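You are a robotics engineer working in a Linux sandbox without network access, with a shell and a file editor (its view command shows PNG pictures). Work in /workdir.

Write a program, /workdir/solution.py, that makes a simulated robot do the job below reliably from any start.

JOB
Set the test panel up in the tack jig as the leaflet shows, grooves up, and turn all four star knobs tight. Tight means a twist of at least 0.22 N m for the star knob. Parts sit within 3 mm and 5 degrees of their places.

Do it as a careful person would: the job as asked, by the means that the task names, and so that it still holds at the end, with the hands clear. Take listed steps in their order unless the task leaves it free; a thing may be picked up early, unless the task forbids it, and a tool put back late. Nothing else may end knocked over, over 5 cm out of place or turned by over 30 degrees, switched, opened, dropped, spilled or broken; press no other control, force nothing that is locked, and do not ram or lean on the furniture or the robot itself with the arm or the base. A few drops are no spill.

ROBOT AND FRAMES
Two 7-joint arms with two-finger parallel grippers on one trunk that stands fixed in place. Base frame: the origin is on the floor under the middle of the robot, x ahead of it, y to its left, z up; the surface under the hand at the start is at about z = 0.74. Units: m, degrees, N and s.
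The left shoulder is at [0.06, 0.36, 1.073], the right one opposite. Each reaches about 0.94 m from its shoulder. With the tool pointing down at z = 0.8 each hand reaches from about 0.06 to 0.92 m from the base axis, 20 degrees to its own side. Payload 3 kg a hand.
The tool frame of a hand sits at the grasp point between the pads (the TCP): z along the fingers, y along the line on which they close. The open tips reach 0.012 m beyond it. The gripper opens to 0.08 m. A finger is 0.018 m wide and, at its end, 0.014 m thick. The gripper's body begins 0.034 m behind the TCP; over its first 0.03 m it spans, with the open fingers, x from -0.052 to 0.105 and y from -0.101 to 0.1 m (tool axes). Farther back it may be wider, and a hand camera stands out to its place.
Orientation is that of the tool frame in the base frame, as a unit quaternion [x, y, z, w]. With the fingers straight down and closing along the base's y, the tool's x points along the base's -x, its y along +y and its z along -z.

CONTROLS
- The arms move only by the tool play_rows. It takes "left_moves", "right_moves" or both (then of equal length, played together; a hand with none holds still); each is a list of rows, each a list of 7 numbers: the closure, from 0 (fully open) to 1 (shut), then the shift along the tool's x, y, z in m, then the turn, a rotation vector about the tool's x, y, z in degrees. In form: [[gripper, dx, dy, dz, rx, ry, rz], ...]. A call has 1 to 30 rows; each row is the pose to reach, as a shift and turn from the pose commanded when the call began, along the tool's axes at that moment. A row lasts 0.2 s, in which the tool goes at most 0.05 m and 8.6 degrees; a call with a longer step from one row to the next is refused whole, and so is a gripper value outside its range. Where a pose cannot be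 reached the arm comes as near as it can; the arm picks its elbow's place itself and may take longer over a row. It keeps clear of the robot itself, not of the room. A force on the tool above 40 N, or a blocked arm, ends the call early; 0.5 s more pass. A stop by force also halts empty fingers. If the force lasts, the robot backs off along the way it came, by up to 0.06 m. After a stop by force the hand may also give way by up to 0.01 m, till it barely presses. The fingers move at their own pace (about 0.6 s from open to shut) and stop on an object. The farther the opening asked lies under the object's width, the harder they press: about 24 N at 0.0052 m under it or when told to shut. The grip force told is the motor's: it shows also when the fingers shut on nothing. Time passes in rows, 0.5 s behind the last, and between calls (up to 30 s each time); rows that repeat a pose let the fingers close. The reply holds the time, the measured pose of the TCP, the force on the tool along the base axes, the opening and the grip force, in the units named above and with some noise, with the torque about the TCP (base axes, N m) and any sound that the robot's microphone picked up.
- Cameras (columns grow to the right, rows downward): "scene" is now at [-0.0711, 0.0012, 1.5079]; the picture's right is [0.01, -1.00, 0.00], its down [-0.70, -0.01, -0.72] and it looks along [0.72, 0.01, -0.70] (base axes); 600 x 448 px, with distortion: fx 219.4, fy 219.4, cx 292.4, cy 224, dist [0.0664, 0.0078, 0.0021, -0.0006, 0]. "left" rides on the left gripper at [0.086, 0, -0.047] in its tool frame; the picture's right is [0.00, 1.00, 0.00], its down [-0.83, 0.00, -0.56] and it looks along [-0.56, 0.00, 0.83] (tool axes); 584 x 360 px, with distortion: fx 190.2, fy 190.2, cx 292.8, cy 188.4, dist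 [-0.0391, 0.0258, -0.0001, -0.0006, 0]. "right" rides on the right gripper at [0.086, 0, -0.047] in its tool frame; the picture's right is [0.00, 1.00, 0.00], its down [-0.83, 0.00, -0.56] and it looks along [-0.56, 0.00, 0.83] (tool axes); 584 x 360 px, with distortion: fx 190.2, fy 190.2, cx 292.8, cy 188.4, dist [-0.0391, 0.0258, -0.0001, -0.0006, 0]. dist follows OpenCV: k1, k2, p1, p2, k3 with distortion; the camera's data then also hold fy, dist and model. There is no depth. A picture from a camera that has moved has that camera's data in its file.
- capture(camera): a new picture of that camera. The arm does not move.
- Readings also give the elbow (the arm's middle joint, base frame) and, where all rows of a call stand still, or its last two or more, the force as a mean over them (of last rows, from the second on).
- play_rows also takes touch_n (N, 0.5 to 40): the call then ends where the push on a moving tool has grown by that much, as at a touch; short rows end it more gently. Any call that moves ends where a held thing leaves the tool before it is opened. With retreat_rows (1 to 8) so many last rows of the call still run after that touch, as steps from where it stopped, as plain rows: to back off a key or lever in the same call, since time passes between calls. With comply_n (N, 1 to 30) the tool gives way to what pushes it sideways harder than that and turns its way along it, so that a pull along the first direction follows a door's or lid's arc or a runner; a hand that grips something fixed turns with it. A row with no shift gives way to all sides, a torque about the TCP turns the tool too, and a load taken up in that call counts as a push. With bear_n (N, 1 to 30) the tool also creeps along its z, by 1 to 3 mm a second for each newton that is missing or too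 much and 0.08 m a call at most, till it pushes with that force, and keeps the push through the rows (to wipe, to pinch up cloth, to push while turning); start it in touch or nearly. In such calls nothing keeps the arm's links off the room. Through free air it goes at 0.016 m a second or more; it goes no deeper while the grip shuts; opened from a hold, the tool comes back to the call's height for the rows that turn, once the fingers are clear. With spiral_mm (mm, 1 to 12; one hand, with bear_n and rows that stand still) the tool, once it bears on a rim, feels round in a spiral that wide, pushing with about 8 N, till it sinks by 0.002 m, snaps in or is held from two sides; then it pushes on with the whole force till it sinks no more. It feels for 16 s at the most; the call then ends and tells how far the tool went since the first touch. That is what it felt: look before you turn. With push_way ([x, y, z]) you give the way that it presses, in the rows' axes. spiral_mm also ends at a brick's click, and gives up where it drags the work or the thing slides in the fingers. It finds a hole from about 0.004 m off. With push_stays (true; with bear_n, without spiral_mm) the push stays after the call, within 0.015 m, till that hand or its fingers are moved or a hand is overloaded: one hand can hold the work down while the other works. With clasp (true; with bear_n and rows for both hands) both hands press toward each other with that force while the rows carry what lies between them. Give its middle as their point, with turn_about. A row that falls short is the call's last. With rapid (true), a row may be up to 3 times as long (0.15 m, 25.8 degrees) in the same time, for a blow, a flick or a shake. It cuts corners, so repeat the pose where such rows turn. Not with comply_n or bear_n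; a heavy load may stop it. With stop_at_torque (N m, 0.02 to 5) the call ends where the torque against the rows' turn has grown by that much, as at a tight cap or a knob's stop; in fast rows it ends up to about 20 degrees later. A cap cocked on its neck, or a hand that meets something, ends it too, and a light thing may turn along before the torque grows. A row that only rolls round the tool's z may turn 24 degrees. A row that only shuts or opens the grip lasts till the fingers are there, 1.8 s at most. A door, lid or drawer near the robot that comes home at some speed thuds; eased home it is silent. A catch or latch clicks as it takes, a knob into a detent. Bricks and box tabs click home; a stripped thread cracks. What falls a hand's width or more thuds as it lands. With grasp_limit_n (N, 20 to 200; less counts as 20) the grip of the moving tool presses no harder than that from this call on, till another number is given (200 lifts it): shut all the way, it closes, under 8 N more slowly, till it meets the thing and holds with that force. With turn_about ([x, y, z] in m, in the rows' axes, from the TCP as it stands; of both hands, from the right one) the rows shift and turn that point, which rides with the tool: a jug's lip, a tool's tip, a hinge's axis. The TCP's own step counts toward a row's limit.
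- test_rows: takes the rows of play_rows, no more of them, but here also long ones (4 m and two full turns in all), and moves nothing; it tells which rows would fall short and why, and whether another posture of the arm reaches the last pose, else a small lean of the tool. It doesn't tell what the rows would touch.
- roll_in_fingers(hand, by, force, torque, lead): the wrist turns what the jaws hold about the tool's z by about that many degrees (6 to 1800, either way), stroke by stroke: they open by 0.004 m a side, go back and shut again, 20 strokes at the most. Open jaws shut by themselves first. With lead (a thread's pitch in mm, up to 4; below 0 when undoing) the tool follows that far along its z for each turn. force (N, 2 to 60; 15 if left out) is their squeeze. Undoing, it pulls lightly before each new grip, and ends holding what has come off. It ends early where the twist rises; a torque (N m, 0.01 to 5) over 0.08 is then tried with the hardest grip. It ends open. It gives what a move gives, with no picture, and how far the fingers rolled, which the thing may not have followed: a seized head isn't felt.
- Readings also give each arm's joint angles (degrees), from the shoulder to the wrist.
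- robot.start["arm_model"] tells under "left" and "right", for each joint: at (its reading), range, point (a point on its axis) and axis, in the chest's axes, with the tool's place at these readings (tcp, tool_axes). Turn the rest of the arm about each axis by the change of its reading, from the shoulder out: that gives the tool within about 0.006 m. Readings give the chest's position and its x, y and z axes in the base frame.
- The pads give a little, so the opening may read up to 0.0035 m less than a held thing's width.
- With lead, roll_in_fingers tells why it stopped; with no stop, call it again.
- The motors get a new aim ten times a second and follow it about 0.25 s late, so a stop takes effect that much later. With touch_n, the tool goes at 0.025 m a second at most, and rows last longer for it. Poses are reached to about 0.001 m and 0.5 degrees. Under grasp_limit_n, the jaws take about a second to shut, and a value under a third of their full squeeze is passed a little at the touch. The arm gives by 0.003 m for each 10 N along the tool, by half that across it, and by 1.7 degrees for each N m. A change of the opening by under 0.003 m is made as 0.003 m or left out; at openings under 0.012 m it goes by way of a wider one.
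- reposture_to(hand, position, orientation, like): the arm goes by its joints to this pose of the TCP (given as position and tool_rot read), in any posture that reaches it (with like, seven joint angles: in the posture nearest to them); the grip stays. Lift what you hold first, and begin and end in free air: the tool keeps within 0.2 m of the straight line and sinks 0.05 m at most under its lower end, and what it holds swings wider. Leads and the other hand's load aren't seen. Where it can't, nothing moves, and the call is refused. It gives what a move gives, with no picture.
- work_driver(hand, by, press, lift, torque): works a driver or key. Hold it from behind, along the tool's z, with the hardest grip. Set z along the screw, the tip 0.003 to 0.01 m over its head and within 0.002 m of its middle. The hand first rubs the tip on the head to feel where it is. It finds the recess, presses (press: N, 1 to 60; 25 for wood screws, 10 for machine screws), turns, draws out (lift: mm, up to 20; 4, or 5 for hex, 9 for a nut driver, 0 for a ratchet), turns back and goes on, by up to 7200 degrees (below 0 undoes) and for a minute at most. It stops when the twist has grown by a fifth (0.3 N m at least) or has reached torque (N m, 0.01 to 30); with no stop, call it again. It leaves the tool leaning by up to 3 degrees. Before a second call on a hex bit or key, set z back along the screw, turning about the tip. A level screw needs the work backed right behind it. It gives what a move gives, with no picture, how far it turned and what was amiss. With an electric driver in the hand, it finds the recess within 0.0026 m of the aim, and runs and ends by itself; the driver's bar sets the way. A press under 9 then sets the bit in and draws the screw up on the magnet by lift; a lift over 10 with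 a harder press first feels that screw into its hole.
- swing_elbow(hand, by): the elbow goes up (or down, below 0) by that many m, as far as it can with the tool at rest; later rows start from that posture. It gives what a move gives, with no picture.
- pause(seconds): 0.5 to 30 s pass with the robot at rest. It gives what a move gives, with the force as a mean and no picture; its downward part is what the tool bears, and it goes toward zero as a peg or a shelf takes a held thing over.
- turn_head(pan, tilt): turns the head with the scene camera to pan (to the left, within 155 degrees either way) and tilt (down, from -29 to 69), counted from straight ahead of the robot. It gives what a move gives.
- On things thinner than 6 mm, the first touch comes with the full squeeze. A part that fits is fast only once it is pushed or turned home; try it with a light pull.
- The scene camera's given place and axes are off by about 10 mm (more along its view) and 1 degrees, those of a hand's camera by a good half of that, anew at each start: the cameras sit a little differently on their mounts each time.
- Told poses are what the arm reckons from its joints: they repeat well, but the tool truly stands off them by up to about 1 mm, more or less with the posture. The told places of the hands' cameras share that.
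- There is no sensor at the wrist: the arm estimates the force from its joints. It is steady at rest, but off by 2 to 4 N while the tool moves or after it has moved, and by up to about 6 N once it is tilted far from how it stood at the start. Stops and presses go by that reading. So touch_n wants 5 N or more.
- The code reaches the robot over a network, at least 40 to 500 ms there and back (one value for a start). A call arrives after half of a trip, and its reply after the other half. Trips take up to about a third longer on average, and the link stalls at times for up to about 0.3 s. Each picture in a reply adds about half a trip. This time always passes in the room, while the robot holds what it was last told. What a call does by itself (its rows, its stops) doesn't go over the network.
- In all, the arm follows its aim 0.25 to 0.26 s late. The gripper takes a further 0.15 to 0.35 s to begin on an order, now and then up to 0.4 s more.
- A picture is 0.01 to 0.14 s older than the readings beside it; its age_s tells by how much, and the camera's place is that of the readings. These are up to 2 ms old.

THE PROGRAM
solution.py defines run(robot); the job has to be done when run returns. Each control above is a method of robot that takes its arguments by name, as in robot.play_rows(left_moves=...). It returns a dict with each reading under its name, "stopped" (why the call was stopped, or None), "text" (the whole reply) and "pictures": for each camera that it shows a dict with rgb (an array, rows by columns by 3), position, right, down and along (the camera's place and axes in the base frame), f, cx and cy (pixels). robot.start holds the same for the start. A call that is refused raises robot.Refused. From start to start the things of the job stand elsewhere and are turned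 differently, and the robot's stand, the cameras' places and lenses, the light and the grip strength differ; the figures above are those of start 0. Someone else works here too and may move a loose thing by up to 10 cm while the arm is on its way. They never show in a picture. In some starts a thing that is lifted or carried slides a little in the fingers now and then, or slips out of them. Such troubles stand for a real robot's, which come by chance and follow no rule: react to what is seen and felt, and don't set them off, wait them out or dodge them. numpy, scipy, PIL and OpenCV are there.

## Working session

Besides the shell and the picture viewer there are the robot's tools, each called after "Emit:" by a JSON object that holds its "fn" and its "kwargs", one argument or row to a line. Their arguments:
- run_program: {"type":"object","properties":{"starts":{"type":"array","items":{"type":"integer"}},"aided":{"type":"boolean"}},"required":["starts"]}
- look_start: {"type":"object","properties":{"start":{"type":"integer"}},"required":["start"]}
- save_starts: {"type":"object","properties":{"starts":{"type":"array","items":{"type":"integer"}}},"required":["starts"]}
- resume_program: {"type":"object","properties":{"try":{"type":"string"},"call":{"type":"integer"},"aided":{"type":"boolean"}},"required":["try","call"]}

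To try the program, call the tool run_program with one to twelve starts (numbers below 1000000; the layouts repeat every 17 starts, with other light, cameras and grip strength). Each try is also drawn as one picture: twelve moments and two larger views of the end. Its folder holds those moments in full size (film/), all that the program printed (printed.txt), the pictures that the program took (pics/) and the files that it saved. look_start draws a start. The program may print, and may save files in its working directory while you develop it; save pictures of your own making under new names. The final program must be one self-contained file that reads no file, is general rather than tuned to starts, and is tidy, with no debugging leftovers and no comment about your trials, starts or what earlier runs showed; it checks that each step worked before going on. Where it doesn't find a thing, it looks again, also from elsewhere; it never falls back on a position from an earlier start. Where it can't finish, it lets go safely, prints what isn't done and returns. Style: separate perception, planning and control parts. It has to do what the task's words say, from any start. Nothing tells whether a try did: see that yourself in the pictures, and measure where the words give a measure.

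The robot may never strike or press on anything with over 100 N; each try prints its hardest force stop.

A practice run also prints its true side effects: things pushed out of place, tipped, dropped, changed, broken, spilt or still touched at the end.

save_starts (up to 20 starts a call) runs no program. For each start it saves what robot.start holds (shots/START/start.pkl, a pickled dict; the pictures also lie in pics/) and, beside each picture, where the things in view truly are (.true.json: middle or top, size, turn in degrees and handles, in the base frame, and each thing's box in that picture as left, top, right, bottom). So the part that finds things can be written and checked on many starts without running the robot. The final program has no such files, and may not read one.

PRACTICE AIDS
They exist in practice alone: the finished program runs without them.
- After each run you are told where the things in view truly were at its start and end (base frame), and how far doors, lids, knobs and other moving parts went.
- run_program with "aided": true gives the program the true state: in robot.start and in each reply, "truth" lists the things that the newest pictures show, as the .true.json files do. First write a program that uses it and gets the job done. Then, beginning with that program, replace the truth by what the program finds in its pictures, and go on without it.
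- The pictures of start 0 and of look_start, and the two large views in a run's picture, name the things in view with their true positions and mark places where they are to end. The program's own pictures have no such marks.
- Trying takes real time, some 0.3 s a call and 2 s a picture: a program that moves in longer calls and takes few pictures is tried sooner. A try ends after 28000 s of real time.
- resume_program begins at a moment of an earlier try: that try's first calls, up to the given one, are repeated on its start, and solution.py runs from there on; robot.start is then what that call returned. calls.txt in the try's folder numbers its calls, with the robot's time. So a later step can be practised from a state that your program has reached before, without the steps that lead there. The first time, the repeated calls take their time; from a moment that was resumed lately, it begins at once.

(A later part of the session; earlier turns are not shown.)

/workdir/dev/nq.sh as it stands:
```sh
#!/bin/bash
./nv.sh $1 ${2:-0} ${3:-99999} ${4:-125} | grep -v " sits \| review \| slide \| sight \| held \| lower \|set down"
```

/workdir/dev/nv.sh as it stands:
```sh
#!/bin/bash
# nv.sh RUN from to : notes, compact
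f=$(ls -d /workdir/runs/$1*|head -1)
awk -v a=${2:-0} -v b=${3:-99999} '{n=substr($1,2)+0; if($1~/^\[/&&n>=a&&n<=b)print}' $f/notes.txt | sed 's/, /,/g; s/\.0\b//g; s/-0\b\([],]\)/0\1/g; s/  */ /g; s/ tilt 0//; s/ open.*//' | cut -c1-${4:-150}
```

```bash
cd /workdir/dev; cat t_drop.py; cat src/20_models.py | sed -n 1,149p
```

```text
import glob,re,numpy as np,sys
rows=[]
for f in sorted(glob.glob('/workdir/runs/0[12]*/notes.txt')):
    L=open(f).read().split('\n')
    for i,l in enumerate(L):
        m=re.search(r'SETBACK the (.*) slipped',l)
        if not m: continue
        k=m.group(1); start=None; end=None
        for l2 in L[i+1:]:
            if re.search(r'FIT|MOVE|DRAG',l2): break
            m=re.search(r' search '+k+r' (\[.*?\]) at (\[.*?\]) (\d+) ([-\d.]+)',l2)
            if m:
                if start is None: start=np.array(eval(m.group(1)))
                end=(np.array(eval(m.group(2))),int(m.group(3)),float(m.group(4)))
            m=re.search(r'closer (?:'+k+r' \[.*?\] at )?(\[.*?\]) (\d+) ([-\d.]+)',l2)
            if m and end is not None and np.linalg.norm(np.array(eval(m.group(1)))-end[0])<45: end=(np.array(eval(m.group(1))),int(m.group(2)),float(m.group(3)))
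        if start is not None: rows.append((k,round(start[2]-740),start[:2].round().tolist(),(end[0]-start)[:2].round().tolist(),round(end[0][2]-740),end[1],end[2],f.split('/')[-2],'DROP' in L[i-1]))
for r in sorted(rows): print(r[0][-5:],*r[1:7],r[7][:3]+r[7][9:],'d' if r[8] else 'n')
# ======================================================================
# What the things are like
# ======================================================================
# The jig's frame lies in the middle of the plate's top, x across the planks and y along them.
# A part's frame lies in the middle of its foot, with the axes it has in the jig.

MM = 0.001
SIGNS = (-1, 1)
PLATE_THICKNESS = 0.020
STUD_X, STUD_Y, STUD_TOP = 0.0615, 0.100, 0.075
HOLE_X, HOLE_Y = 0.0845, 0.050
RACK_FLOOR = 0.004


def mm(*values):
    return np.array(values, float) * MM


def jig_model():
    solids = [box(mm(-110, 110), mm(-140, 140), (-PLATE_THICKNESS, 0), "plate")]
    holes = []
    for a in SIGNS:
        solids.append(box(a * mm(58, 70), mm(-75, 75), mm(0, 15), "rail"))
        solids.append(box(mm(-40.5, 40.5), a * mm(111.5, 116.5), mm(0, 5), "frame"))
        solids.append(box(mm(-40.5, 40.5), a * mm(75.5, 80.5), mm(0, 5), "frame"))
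        solids.append(box(mm(-8.5, 8.5), a * mm(80.5, 111.5), mm(0, 5), "frame"))
        for b in SIGNS:
            solids.append(box(b * mm(35.5, 40.5), a * mm(80.5, 111.5), mm(0, 5), "frame"))
            solids.append(box(b * mm(36.5, 40.5), a * mm(50, 75.5), mm(0, 5), "frame"))
            solids.append(box(b * mm(13.5, 17.5), a * mm(50, 75.5), mm(0, 5), "frame"))
            stud = [(0.004, 0), (0.004, STUD_TOP - MM), (0.003, STUD_TOP)]
            solids.append(lathe(stud, (b * STUD_X, a * STUD_Y), 12, "stud"))
            holes.append((b * HOLE_X, a * HOLE_Y, 0, 0.008, 1))
    return Model(solids, holes)


def backing_model():
    return Model([box(mm(-9, 9), mm(-75, 75), mm(0, 15))])


def tab_model():
    halves = [extrusion(mm((0, 0), (s * 13, 0), (s * 13, 37), (s * 2.5, 37), (0, 34.5)), 0.015) for s in SIGNS]
    return Model(halves, spacing=0.002)


def middle_model():
    deck = mm((-22, 11), (22, 11), (22, 20), (20, 22), (-20, 22), (-22, 20))
    return Model([box(mm(-27, 27), mm(-80, 80), mm(0, 11)), extrusion(deck, 0.080)])


def sill_model():
    deck = mm((-25, 11), (25, 11), (25, 22), (-23, 22), (-25, 20))
    return Model([box(mm(-20, 25), mm(-80, 80), mm(0, 11)), extrusion(deck, 0.080),
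                  box(mm(3, 25), mm(-80, 80), mm(22, 38))])


def pin_model():
    return Model([lathe(mm((6.5, 0), (7.5, 1), (7.5, 16))), lathe(mm((11, 16), (11, 48.8), (8.8, 51)))], spacing=0.002)


def clamp_model():
    holes = [(0, s * STUD_Y, z, 0.0047, facing) for s in SIGNS for z, facing in ((0.012, 1), (0, -1))]
    return Model([box(mm(-11, 11), mm(-115, 115), mm(0, 12))], holes)


def knob_model():
    lobe = mm((0, 0), (12.6, -7.25), (18.6, -3.0), (20, -1.2), (20, 1.2), (18.6, 3.0), (12.6, 7.25))
    corners = np.array([(x * k, y * k, z) for x, y in lobe for k, z in ((1, 0.012), (1, 0.0248), (0.94, 0.026))])
    lobes = [Convex(corners @ turn(UP, angle).T) for angle in range(0, 360, 60)]
    return Model(lobes + [lathe(mm((9, 0), (9, 12)), tag="hub")], spacing=0.002)


def rack_model():
    return Model([box(mm(-20, 20), mm(-100, 100), mm(0, 20))])


@lru_cache(maxsize=None)
def gripper_model(opening, whole=True):
    """The hand in its tool frame, at this opening; whole, it includes its camera and the wrist."""
    half = opening / 2
    solids = [Convex([mm(s * x, t * 103, z) for s in SIGNS for t in SIGNS for x, z in ((20, -34), (30, -100))], "body"),
              box(mm(-53, -28), mm(-16, 16), mm(-80, -44), "body")]
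    if whole:
        housing = ((74, -57), (94, -46), (108, -66), (88, -80))
        solids.append(Convex([mm(x, t * 15, z) for t in SIGNS for x, z in housing], "body"))
        solids.append(lathe(mm((48, -100), (80, -200)), sides=8, tag="body"))
    for s in SIGNS:
        solids.append(box(mm(-9, 9), (s * half, s * (half + 0.0145)), mm(-7, 12), "finger"))
        shank = ((5, -5), (14.5, -5), (27, -22), (27, -34), (8, -34))
        solids.append(Convex([(x, s * (half + y * MM), z * MM) for x in mm(-10.5, 10.5) for y, z in shank], "finger"))
    return Model(solids, spacing=0.004)


@dataclass(eq=False)
class Kind:
    """A sort of part: its shape and colour, and the turn about its z that leaves it looking the same."""
    name: str
    model: Model
    colour: str
    period: float

    @cached_property
    def height(self):
        return self.model.corners[:, 2].max()

    @cached_property
    def half(self):
        return self.model.corners[:, :2].max(0)

    @cached_property
    def middle(self):
        return np.array([0, 0, self.height / 2])

    @cached_property
    def is_long(self):
        return self.model.corners[:, 1].max() > 0.05

    @cached_property
    def symmetries(self):
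        return [Pose.flat(0, 0, 0, angle) for angle in np.arange(0, 360, self.period)]

    @cached_property
    def rests(self):
        """The poses in which the part lies still on a level top at z = 0, with its middle over the origin."""
        poses, centroid = [], self.model.skin[0].mean(0)
        for axis in {"run-off tab": "xy", "stop pin": "x", "star knob": "x"}.get(self.name, "y"):
            turns = Rotation.from_euler(axis, np.arange(360)[:, None], degrees=True).as_matrix()
            heights = -((self.model.corners - centroid) @ turns[:, 2].T).min(0)
            for angle in np.flatnonzero(heights == minimum_filter1d(heights, 25, mode="wrap")):
                pose = Pose(UP * heights[angle] - turns[angle] @ centroid, turns[angle])
                if not any((pose @ s).R[2] @ other.R[2] > 0.99 for other in poses for s in self.symmetries):
                    poses.append(pose)
        return poses

    def levelled(self, pose, share=1.0):
        """The pose, turned about the part's middle by this share of the way to the nearest of its rests."""
        up = max((pose.R @ (rest @ symmetry).R[2] for rest in self.rests for symmetry in self.symmetries), key=lambda up: up[2])
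        return pose.turned(np.cross(up, UP), share * np.degrees(np.arccos(min(up[2], 1))), pose(self.middle))


JIG = Kind("jig", jig_model(), "dark", 180)
BACKING = Kind("backing bar", backing_model(), "copper", 180)
TAB = Kind("run-off tab", tab_model(), "metal", 180)
MIDDLE = Kind("middle plank", middle_model(), "metal", 180)
SILL = Kind("sill plank", sill_model(), "metal", 360)
PIN = Kind("stop pin", pin_model(), "metal", 18)
CLAMP = Kind("clamp bar", clamp_model(), "blue", 180)
KNOB = Kind("star knob", knob_model(), "black", 60)
RACK = Kind("pin rack", rack_model(), "yellow", 180)
```

```bash
cd /workdir/dev; sed -i 's#runs/0\[12\]\*#runs/0[123]*#' t_drop.py; python t_drop.py | grep -E "^(p pin| knob)" | cut -c1-110; python t_drop.py | awk '{print $1,$NF}' | sort | uniq -c
```

```text
 knob 34 [667.0, 278.0] [4.0, -21.0] 15 53 0.28 03253 d
 knob 37 [691.0, 316.0] [3.0, 19.0] 15 53 0.31 03561 d
 knob 55 [685.0, -192.0] [-1.0, -17.0] 13 0 0.42 03561 d
 knob 61 [726.0, 268.0] [-18.0, 23.0] 12 0 0.43 03255 d
 knob 69 [648.0, 210.0] [-55.0, 35.0] 12 180 0.39 01832 n
 knob 83 [789.0, -202.0] [-5.0, -27.0] 32 0 0.25 02446 d
 knob 85 [756.0, -154.0] [-41.0, -96.0] 13 180 0.39 02229 n
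 knob 86 [758.0, -206.0] [-6.0, -13.0] 33 0 0.32 03561 d
 knob 116 [817.0, -50.0] [-112.0, -152.0] 13 180 0.37 03561 d
 knob 118 [690.0, 213.0] [-1.0, 5.0] 13 0 0.44 03253 d
 knob 118 [693.0, -51.0] [-13.0, -192.0] 14 53 0.37 02446 d
 knob 133 [767.0, 118.0] [-0.0, -4.0] 75 90 0.14 03253 d
 knob 137 [691.0, 163.0] [-26.0, 108.0] 15 53 0.29 03253 d
p pin 32 [690.0, 322.0] [1.0, 1.0] 11 90 0.25 02444 d
p pin 41 [684.0, 389.0] [-4.0, -12.0] 10 90 0.29 03255 d
p pin 44 [582.0, 222.0] [34.0, -44.0] 10 90 0.23 03255 n
p pin 48 [743.0, -272.0] [1.0, -0.0] 28 0 0.31 03052 n
p pin 48 [776.0, -316.0] [0.0, 0.0] 29 0 0.3 02229 n
p pin 48 [777.0, -263.0] [0.0, 0.0] 29 0 0.3 02229 n
p pin 49 [778.0, -343.0] [-1.0, 1.0] 29 0 0.29 03153 n
p pin 50 [757.0, -318.0] [0.0, 1.0] 30 0 0.3 02241 n
p pin 58 [749.0, -157.0] [15.0, -8.0] 30 0 0.3 02239 n
p pin 61 [672.0, -318.0] [-129.0, 41.0] 10 90 0.33 02446 d
p pin 62 [749.0, -184.0] [20.0, -14.0] 28 0 0.28 02227 n
p pin 64 [636.0, -307.0] [27.0, -24.0] 11 90 0.25 03558 n
p pin 66 [661.0, -269.0] [-38.0, -55.0] 10 90 0.28 02446 d
p pin 68 [733.0, -174.0] [-169.0, 11.0] 10 90 0.25 02446 d
p pin 69 [778.0, -245.0] [-4.0, -8.0] 29 0 0.31 02230 n
p pin 71 [616.0, 56.0] [-42.0, -54.0] 10 90 0.25 03256 d
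p pin 81 [691.0, -130.0] [14.0, 17.0] 10 90 0.23 03255 d
p pin 81 [796.0, 244.0] [-43.0, -25.0] 11 90 0.31 02444 d
p pin 85 [683.0, -117.0] [88.0, -62.0] 11 90 0.24 03155 d
p pin 88 [784.0, -175.0] [-59.0, 65.0] 11 90 0.23 03561 d
p pin 90 [748.0, -243.0] [6.0, -37.0] 31 90 0.29 03558 n
p pin 91 [826.0, 224.0] [-146.0, 112.0] 11 90 0.24 02444 d
p pin 92 [652.0, -142.0] [67.0, 470.0] 25 32 0.0 03558 d
p pin 94 [843.0, 101.0] [-4.0, -1.0] 29 0 0.52 03253 d
p pin 96 [737.0, -222.0] [-53.0, -33.0] 11 90 0.27 03558 d
p pin 96 [842.0, 213.0] [-33.0, -31.0] 31 90 0.21 02444 n
p pin 97 [771.0, -218.0] [44.0, -68.0] 10 90 0.26 03256 d
p pin 102 [655.0, -32.0] [-58.0, -16.0] 10 90 0.21 03255 d
p pin 105 [650.0, 49.0] [-59.0, -10.0] 10 90 0.33 02446 d
p pin 108 [790.0, -115.0] [-97.0, -41.0] 10 90 0.24 03256 d
p pin 111 [761.0, 83.0] [-7.0, -40.0] 68 90 0.16 02444 n
p pin 115 [667.0, -66.0] [52.0, 399.0] 21 117 0.0 03559 d
p pin 120 [779.0, -116.0] [-12.0, -11.0] 25 0 0.24 03253 d
p pin 128 [680.0, 107.0] [-132.0, 60.0] 10 90 0.28 03255 d
p pin 130 [678.0, -36.0] [-90.0, -160.0] 10 90 0.27 03255 d
p pin 132 [823.0, -60.0] [-111.0, -55.0] 12 90 0.25 03559 d
p pin 132 [824.0, -67.0] [-50.0, -12.0] 31 90 0.14 03155 d
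p pin 132 [828.0, -71.0] [31.0, -31.0] 12 90 0.29 03559 d
p pin 132 [833.0, -34.0] [-4.0, -8.0] 45 0 0.18 03153 d
p pin 133 [819.0, -62.0] [-9.0, -48.0] 18 115 0.24 03253 d
p pin 134 [823.0, -42.0] [182.0, 307.0] 11 90 0.17 02445 d
     24 f d
      9 f n
     24 g d
      7 g n
     11 knob d
      2 knob n
     39 p d
     13 p n
     12 plank d
     11 plank n
```

```bash
cd /workdir/dev; ./nv.sh 035_start60 0 99999 170 | grep -n -E "DROP" ; ./nq.sh 035_start60 0 99999 150 | awk '/DROP sill/{f=1} f' | head -70
```

```text
21:[102] DROP run-off tab [657,-10.6,834.8] 0
42:[154] DROP run-off tab [726.5,85.7,822.7] 0
54:[186] DROP run-off tab [707.4,54,830] 0
66:[215] DROP run-off tab [734.8,212.2,806.5] 0
81:[247] DROP run-off tab [657.8,-293.9,822.2] 0
153:[373] DROP sill plank [715.6,50,845.5] 0
[373] DROP sill plank [715.6,50,845.5] 0
[374] SETBACK the sill plank slipped out of the fingers
[382] search sill plank [729.7,50.7,827.7] at [533,88.8,766.3] 142 0.24 true [179,-38.8,28.7] yaw 13.6 tilt 53
[390] closer sill plank [533,88.8,766.3] at [531.7,90.2,767.1] 77 0.04 true [180.3,-40.2,27.9] yaw -0.1 tilt 53
[398] search sill plank [824.5,50.3,759.7] at [698.6,16.2,808.6] 153 0.14 true [13.4,33.8,-13.6] yaw 1.6 tilt 53
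[406] closer sill plank [698.6,16.2,808.6] at [710.9,51,796.4] 53 0.25 true [1.1,-1,-1.4] yaw 0.2 tilt 53
[406] MOVE sill plank left 0.5 [710.9,51,796.4] tilt 90>90 lean 0>0 w 22 to [706.1,350.4,764.7] t=1160
[415] SETBACK the grip missed the sill plank
[423] search sill plank [710.9,51,796.4] at [528.9,123.2,764.7] 90 0 true [183.1,-72.2,30.3] yaw 0.8 tilt 52
[431] search sill plank [624.5,50.4,759.7] at [529.6,137.5,764.7] 90 0 true [182.4,-86.5,30.3] yaw 0.5 tilt 52
[439] search sill plank [824.5,50.3,759.7] at [699.5,58.6,808.9] 152 0.17 true [12.5,-7.6,-13.9] yaw 0.6 tilt 52
[447] closer sill plank [699.5,58.6,808.9] at [711.1,51.8,796.3] 52 0.23 true [0.9,-0.8,-1.3] yaw 0.2 tilt 52
[447] search middle plank [824.5,50.3,759.7] at [756.7,50.3,785.7] 0 0.64 true [1.3,-0.3,0.3] yaw 0.2
[455] closer middle plank [756.7,50.3,785.7] at [757.5,50.4,785.7] 0 0.62 true [0.5,-0.4,0.3] yaw 0.1
[455] MOVE sill plank left 0.9 [711.1,51.8,796.3] tilt 90>90 lean 5>5 w 22 to [673,350.4,764.7] t=1334
[464] SETBACK the fingers didn't get down beside the sill plank
[472] search sill plank [711.1,51.8,796.3] at [520.4,123.6,770.9] 33 0 true [191.6,-72.6,24.1] yaw 0.2 tilt 52
[480] search sill plank [624.5,50.4,759.7] at [518.5,63.7,768.8] 119 0 true [193.5,-12.7,26.2] yaw 7 tilt 52
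[488] search sill plank [824.5,50.3,759.7] at [700.5,66.5,815.7] 0 0.04 true [11.5,-15.5,-20.7] yaw 0.1 tilt 52
[496] search sill plank [624.5,280.4,759.7] at [528.8,261.1,768.6] 86 0 true [183.2,-210.1,26.4] yaw 0.5 tilt 52
[504] search sill plank [824.5,280.3,759.7] at [727.3,74.8,823.3] 50 0.12 true [-15.3,-23.8,-28.3] yaw 0.6 tilt 52
[512] closer sill plank [727.3,74.8,823.3] at [711,51.9,796.1] 52 0.21 true [1,-0.9,-1.1] yaw 0.2 tilt 52
[512] MOVE sill plank left 1.4 [711,51.9,796.1] tilt 90>90 lean 5>5 w 22 to [706.1,350.4,764.7] t=1528
[520] SETBACK the fingers didn't get down beside the sill plank
[528] search sill plank [711,51.9,796.1] at [529.5,123.5,764.7] 90 0 true [182.5,-72.5,30.3] yaw 0.8 tilt 52
[536] search sill plank [624.5,50.4,759.7] at [703.7,50,809.3] 6 0.08 true [8.3,1,-14.3] yaw -0 tilt 52
[544] closer sill plank [703.7,50,809.3] at [702.4,59.1,802.5] 128 0.08 true [9.6,-8.1,-7.5] yaw 0.3 tilt 52
[552] search sill plank [824.5,50.3,759.7] at [706.7,50.4,807.7] 24 0.18 true [5.3,0.6,-12.7] yaw 0 tilt 52
[560] closer sill plank [706.7,50.4,807.7] at [707,51.4,798.7] 64 0.08 true [5,-0.4,-3.7] yaw 0.1 tilt 52
[568] search sill plank [624.5,280.4,759.7] at [520,259.6,761.8] 72 0 true [192,-208.6,33.2] yaw 0.2 tilt 52
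[576] search sill plank [824.5,280.3,759.7] at [753.9,98.4,811.4] 149 0.1 true [-41.9,-47.4,-16.4] yaw 0.6 tilt 52
[584] closer sill plank [753.9,98.4,811.4] at [707.7,52.1,793.5] 125 0.13 true [4.3,-1.1,1.5] yaw -0.6 tilt 52
[594] search sill plank [624.4,-199.6,759.7] at [521.7,-274.8,765.8] 66 0 true [190.3,325.8,29.2] yaw -0.2 tilt 52
[602] search sill plank [824.4,-199.7,759.7] at [717,-34.2,834.9] 88 0.18 true [-5,85.2,-39.9] yaw -0.5 tilt 52
[610] closer sill plank [717,-34.2,834.9] at [718,45.8,813.9] 8 0.01 true [-6,5.2,-18.9] yaw -0.6 tilt 52
[620] search sill plank [624.6,490.4,759.7] at [520.4,497.4,765.8] 66 0 true [377.6,-202.4,-6.8] yaw -13.7
[628] search sill plank [824.6,490.3,759.7] at [985.5,260.2,806.3] 85 0 true [-87.5,34.8,-47.3] yaw -73.6
[637] search sill plank [624.3,-429.6,759.7] at [660.1,-632.6,765] 25 0 true [51.9,683.6,30] yaw 89.6 tilt 52
[645] search sill plank [824.3,-429.7,759.7] at [834.7,-633.4,764] 28 0 true [-122.7,684.4,31] yaw 88.8 tilt 52
[645] FIT the middle plank left 1.2 [0,1.5,17] lean 22 t=1991
[654] SETBACK the fingers didn't get down beside the middle plank
[662] search middle plank [757.8,50.8,785.7] at [762.7,50.3,785.7] 0 0.57 true [0.3,-0.3,0.3] yaw 0.1
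[662] search backing bar [757.8,50.8,785.7] at [553.1,43.2,765.4] 36 0.11 true [175.9,6.8,1.6] yaw -24.4
[670] closer backing bar [553.1,43.2,765.4] at [526.7,139.9,756] 159 -0 true [202.3,-89.9,11] yaw -29.3
[678] search backing bar [824.5,50.3,759.7] at [637.2,-31.6,850.5] 81 0.16 true [91.8,81.6,-83.5] yaw -76.6
[688] closer backing bar [637.2,-31.6,850.5] at [679.1,55,783.2] 34 -0.11 true [49.9,-5,-16.2] yaw -0
[698] search backing bar [624.5,50.4,759.7] at [765.9,143.8,867.8] 141 0.09 true [16.1,-93.8,-100.8] yaw -20.2
[706] closer backing bar [765.9,143.8,867.8] at [803.8,47,778.7] 82 -0.13 true [-21.8,3,-11.7] yaw 0.7
[714] search backing bar [824.5,280.3,759.7] at [724.3,62.8,799.9] 44 0.08 true [4.7,-12.8,-32.9] yaw 7.6
[722] closer backing bar [724.3,62.8,799.9] at [723.5,55.4,788.6] 148 -0.02 true [5.5,-5.4,-21.6] yaw 6.2
[730] search backing bar [624.5,280.4,759.7] at [716.6,86.1,847.5] 37 0.08 true [12.4,-36.1,-80.5] yaw -39.8
[738] closer backing bar [716.6,86.1,847.5] at [719.2,57.2,789.1] 174 -0.04 true [9.8,-7.2,-22.1] yaw 0.4
[747] search backing bar [824.4,-199.7,759.7] at [706.1,2.4,802] 36 0.14 true [22.9,47.6,-35] yaw -26.2
[757] closer backing bar [706.1,2.4,802] at [719.7,45,793.3] 170 -0.04 true [9.3,5,-26.3] yaw 84.7
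[767] search backing bar [624.4,-199.6,759.7] at [736.7,51.7,814.9] 27 0.12 true [-7.7,-1.7,-47.9] yaw 15.2
[777] closer backing bar [736.7,51.7,814.9] at [710.9,45.3,803.2] 12 -0.02 true [18.1,4.7,-36.2] yaw 0.1
[785] search backing bar [824.6,490.3,759.7] at [843.5,217.6,852.4] 34 0 true [-61.5,-167.6,-85.4] yaw 17.9
[793] search backing bar [624.6,490.4,759.7] at [526.2,400.5,751.4] 66 -0 true [202.8,-350.5,15.6] yaw -0.1
[803] search backing bar [824.3,-429.7,759.7] at [731.4,-246.8,797.7] 35 0.03 true [-2.4,296.8,-30.7] yaw -25.5
[811] search backing bar [624.3,-429.6,759.7] at [529.1,-320,758.8] 153 -0 true [199.9,370,8.2] yaw 59
[811] MOVE middle plank left 1.8 [762.7,50.3,785.7]>0 lean 0>0 w 54 to [689.6,350.4,739.7] t=2522
[820] SETBACK the fingers didn't get down beside the middle plank
[828] search middle plank [762.6,50.4,785.7] at [763,50.3,785.7] 0 0.62 true [0,-0.3,0.3] yaw 0.1
[828] MOVE middle plank left 1.7 [763,50.3,785.7]>0 lean -10>-10 w 44 to [689.6,350.4,739.7] t=2568
[836] SETBACK the fingers didn't get down beside the middle plank
[844] search middle plank [763,50.3,785.7] at [759.1,51.3,790.2] 0 0.12 true [3.9,-1.3,-7.2] yaw 0.3 tilt 16
[852] closer middle plank [759.1,51.3,790.2] at [760.2,51.5,792.2] 5 0.12 true [2.8,-1.5,-9.2] yaw 0.1 tilt 16
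[860] search middle plank [824.5,50.3,759.7] at [761.3,51.3,793.6] 1 0.17 true [1.7,-1.3,-10.6] yaw 0.2 tilt 16
[868] closer middle plank [761.3,51.3,793.6] at [765.3,50.3,783.6] 5 0.12 true [-2.3,-0.3,-0.6] yaw -0.8 tilt 16
[876] search middle plank [624.5,50.4,759.7] at [510.1,-116.4,751.8] 177 0 true [252.9,166.4,31.2] yaw -82.4 tilt 16
```

```bash
cd /workdir/dev; cat t_v.py tv.sh; python t_v.py 035_start60 1 2 374 400 403 406 412 && ./tv.sh 035_start60 368 416 | cut -c1-170; ./tv.sh 035_start60 458 466 | cut -c1-170
```

```text
# t_v.py RUN scale cols call.. : the pictures taken at or before these calls, with overlay of traced results
from rl import *
import sys
r=Run(sys.argv[1]); ims=[]
for c in map(int,sys.argv[4:]):
    v=r.at(c); th=[]
    for f,n,a,k,res,t in r.log:
        if n==v.call:
            a=r.rich(a); res=r.rich(res)
            if f=='find_held': th.append(Thing(a[0],v.tool@res))
            elif f=='end_shows': th.append(a[0])
            elif isinstance(res,Thing): th.append(res)
    im=overlay(v,th,int(sys.argv[2]),label=False); cv2.putText(im,str(v.call),(5,15),0,.5,(255,255,0)); ims.append(im)
save(ims,int(sys.argv[3]))
#!/bin/bash
f=$(ls -d /workdir/runs/$1*|head -1)
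awk -v a=${2:-0} -v b=${3:-99999} '{n=substr($1,2)+0; if(n>=a&&n<=b)print}' $f/trace.txt | sed "s/, /,/g; s/play_rows //; s/'push_way': [^]]*\]//; s/ T=[^]]*\]//; s/ stop=/ /; s/None \[\]//; s/stopped in row//; s/the force on the tool changed.*/touch/; s/{} //; s/ hand)/)/" | cut -c1-${4:-190}
[368] t=1035.9 left n=7 {'touch_n': 12} p=[687.8,365.5,776.5] F=[0.2,1.1,-1.8] open=0.0378 grip=0.0 j=[-15,42,17,105,-34,40,-58] 
[369] t=1037.7 left n=2 p=[687.7,365.4,776.6] F=[-1.3,1.2,-0.6] open=0.0218 grip=41.0 j=[-15,42,17,105,-34,40,-58] 
[371] t=1040.1 left n=5 p=[687.8,365.3,795.7] F=[0.4,0.0,-6.3] open=0.0218 grip=41.1 j=[-16,40,18,106,-33,42,-59] 
[372] t=1046.1 left n=24 p=[715.6,49.9,845.6] F=[-1.1,1.3,-1.3] open=0.0288 grip=0.0 j=[11,52,22,75,-30,63,-48] 
[373] t=1047.8 left n=2 p=[715.6,50.0,845.5] F=[-1.1,1.3,-1.2] open=0.0 grip=31.7 j=[11,52,22,75,-30,63,-48] 
[374] t=1049.7 left n=5 p=[715.4,49.9,884.8] F=[1.2,0.2,-2.6] open=0.0 grip=31.8 j=[10,49,25,75,-31,66,-48] 
[375] t=1056.4 left n=25 p=[729.3,50.5,874.6] F=[0.1,-0.6,-3.1] open=0.0795 grip=0.1 j=[-11,50,42,95,-53,34,-149] 
[377] t=1062.0 left n=21 p=[729.4,50.9,874.9] F=[2.7,0.8,-1.6] open=0.0795 grip=0.1 j=[2,52,32,77,-28,60,-76] 
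[379] t=1067.3 left n=20 p=[729.9,50.8,874.6] F=[-0.9,1.0,-2.6] open=0.0795 grip=0.1 j=[11,43,17,89,-17,40,10] 
[381] t=1072.1 left n=17 p=[730.2,50.4,874.5] F=[-0.1,0.7,-2.2] open=0.0795 grip=0.1 j=[22,47,4,78,-3,56,72] 
[383] t=1085.7 left n=12 p=[532.7,89.2,875.0] F=[0.3,2.0,-3.1] open=0.0795 grip=0.1 j=[24,17,6,128,-3,35,72] 
[385] t=1090.4 left n=17 p=[533.6,89.1,875.6] F=[-2.0,2.3,-3.2] open=0.0795 grip=0.1 j=[12,16,16,135,-11,20,8] 
[387] t=1095.8 left n=20 p=[533.0,88.7,874.9] F=[-0.6,0.4,-2.3] open=0.0795 grip=0.1 j=[-3,20,33,128,-18,36,-77] 
[389] t=1101.4 left n=21 p=[532.9,88.9,874.9] F=[1.3,1.6,-2.3] open=0.0795 grip=0.0 j=[-15,21,38,137,-53,12,-140] 
[391] t=1113.9 left n=14 p=[823.7,49.6,874.8] F=[0.5,2.5,-2.3] open=0.0795 grip=0.0 j=[0,62,35,67,-42,42,-161] 
[393] t=1119.5 left n=21 p=[789.6,63.7,875.1] F=[-0.6,2.0,-1.7] open=0.0795 grip=0.1 j=[10,62,23,54,-22,68,-82] 
[395] t=1124.9 left n=20 p=[821.7,51.0,874.9] F=[-0.1,-0.6,-3.1] open=0.0795 grip=0.0 j=[17,62,9,54,-9,55,4] 
[397] t=1129.6 left n=17 p=[789.4,64.4,874.5] F=[0.2,-0.1,-1.7] open=0.0795 grip=0.1 j=[23,60,-2,54,2,66,69] 
[399] t=1141.9 left n=9 p=[698.9,16.3,875.1] F=[-0.8,0.5,-0.9] open=0.0795 grip=0.1 j=[27,44,2,82,-1,54,71] 
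[401] t=1147.7 left n=22 p=[698.7,16.0,875.2] F=[0.2,0.5,-1.8] open=0.0795 grip=0.1 j=[17,40,13,93,-13,38,8] 
[403] t=1153.0 left n=20 p=[698.5,16.2,874.6] F=[0.0,1.4,-3.2] open=0.0795 grip=0.0 j=[7,48,29,82,-26,56,-77] 
[405] t=1159.6 left n=26 p=[697.9,16.2,874.3] F=[-0.2,1.4,-1.3] open=0.0795 grip=0.1 j=[-7,47,40,98,-51,32,-149] 
[407] t=1186.1 left n=25 p=[718.8,50.8,895.7] F=[0.7,-0.5,-3.1] open=0.0382 grip=0.1 j=[7,46,24,81,-20,58,-55] 
[409] t=1188.2 left n=4 p=[719.2,51.4,851.7] F=[-0.8,1.0,-3.3] open=0.0382 grip=0.1 j=[8,49,23,81,-21,54,-54] 
[410] t=1191.2 left n=8 {'touch_n': 12} p=[719.2,50.3,815.9] F=[-0.4,1.4,0.0] open=0.0382 grip=0.0 j=[9,53,22,80,-22,52,-54]  8 (left): touch
[411] t=1193.0 left n=5 {'touch_n': 12} p=[719.3,50.3,815.8] F=[-2.1,0.0,7.1] open=0.0384 grip=0.9 j=[9,53,22,80,-22,52,-54] 
[412] t=1194.8 left n=2 p=[721.9,51.4,819.5] F=[4.5,1.8,10.8] open=0.0146 grip=40.8 j=[9,53,22,79,-22,52,-54] 
[413] t=1197.3 left n=2 p=[721.0,51.2,821.5] F=[0.8,1.6,-3.0] open=0.0381 grip=0.1 j=[9,53,22,79,-22,53,-54] 
[414] t=1199.7 left n=8 p=[718.9,51.2,870.4] F=[0.6,-0.1,-2.8] open=0.0381 grip=0.0 j=[8,48,23,81,-20,56,-54] 
[415] t=1201.5 left n=5 p=[719.0,51.3,910.7] F=[0.7,-0.7,-4.2] open=0.0381 grip=0.1 j=[8,44,24,80,-19,59,-55] 
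[416] t=1207.6 left n=24 p=[710.9,50.8,874.9] F=[2.0,0.9,-2.6] open=0.08 grip=0.0 j=[26,43,-1,84,1,53,70] 
[459] t=1360.2 left n=4 p=[718.8,51.8,850.1] F=[0.5,-0.8,-0.7] open=0.0374 grip=0.1 j=[34,47,-13,83,18,50,104] 
[460] t=1363.2 left n=7 {'touch_n': 12} p=[719.1,52.2,816.9] F=[0.1,-0.2,-1.7] open=0.0374 grip=0.0 j=[34,50,-12,82,19,48,103]  7 (left): touch
[461] t=1365.3 left n=6 {'touch_n': 12} p=[719.4,52.2,816.7] F=[-4.3,1.9,8.4] open=0.0381 grip=2.1 j=[34,50,-12,82,18,48,103] 
[462] t=1366.7 left n=2 p=[719.4,52.2,816.7] F=[-4.3,1.9,8.4] open=0.0381 grip=2.0 j=[34,50,-12,82,18,48,103] 
[463] t=1369.1 left n=8 p=[718.6,51.5,870.8] F=[0.5,0.9,-3.1] open=0.0374 grip=0.1 j=[34,45,-13,83,17,52,104] 
[464] t=1370.9 left n=5 p=[718.4,52.1,910.3] F=[1.2,0.4,-3.8] open=0.0374 grip=0.1 j=[35,41,-14,83,16,56,105] 
[465] t=1374.8 left n=13 p=[711.2,52.3,874.8] F=[-0.3,0.9,-2.9] open=0.08 grip=0.1 j=[31,43,-8,84,6,53,67] 
```

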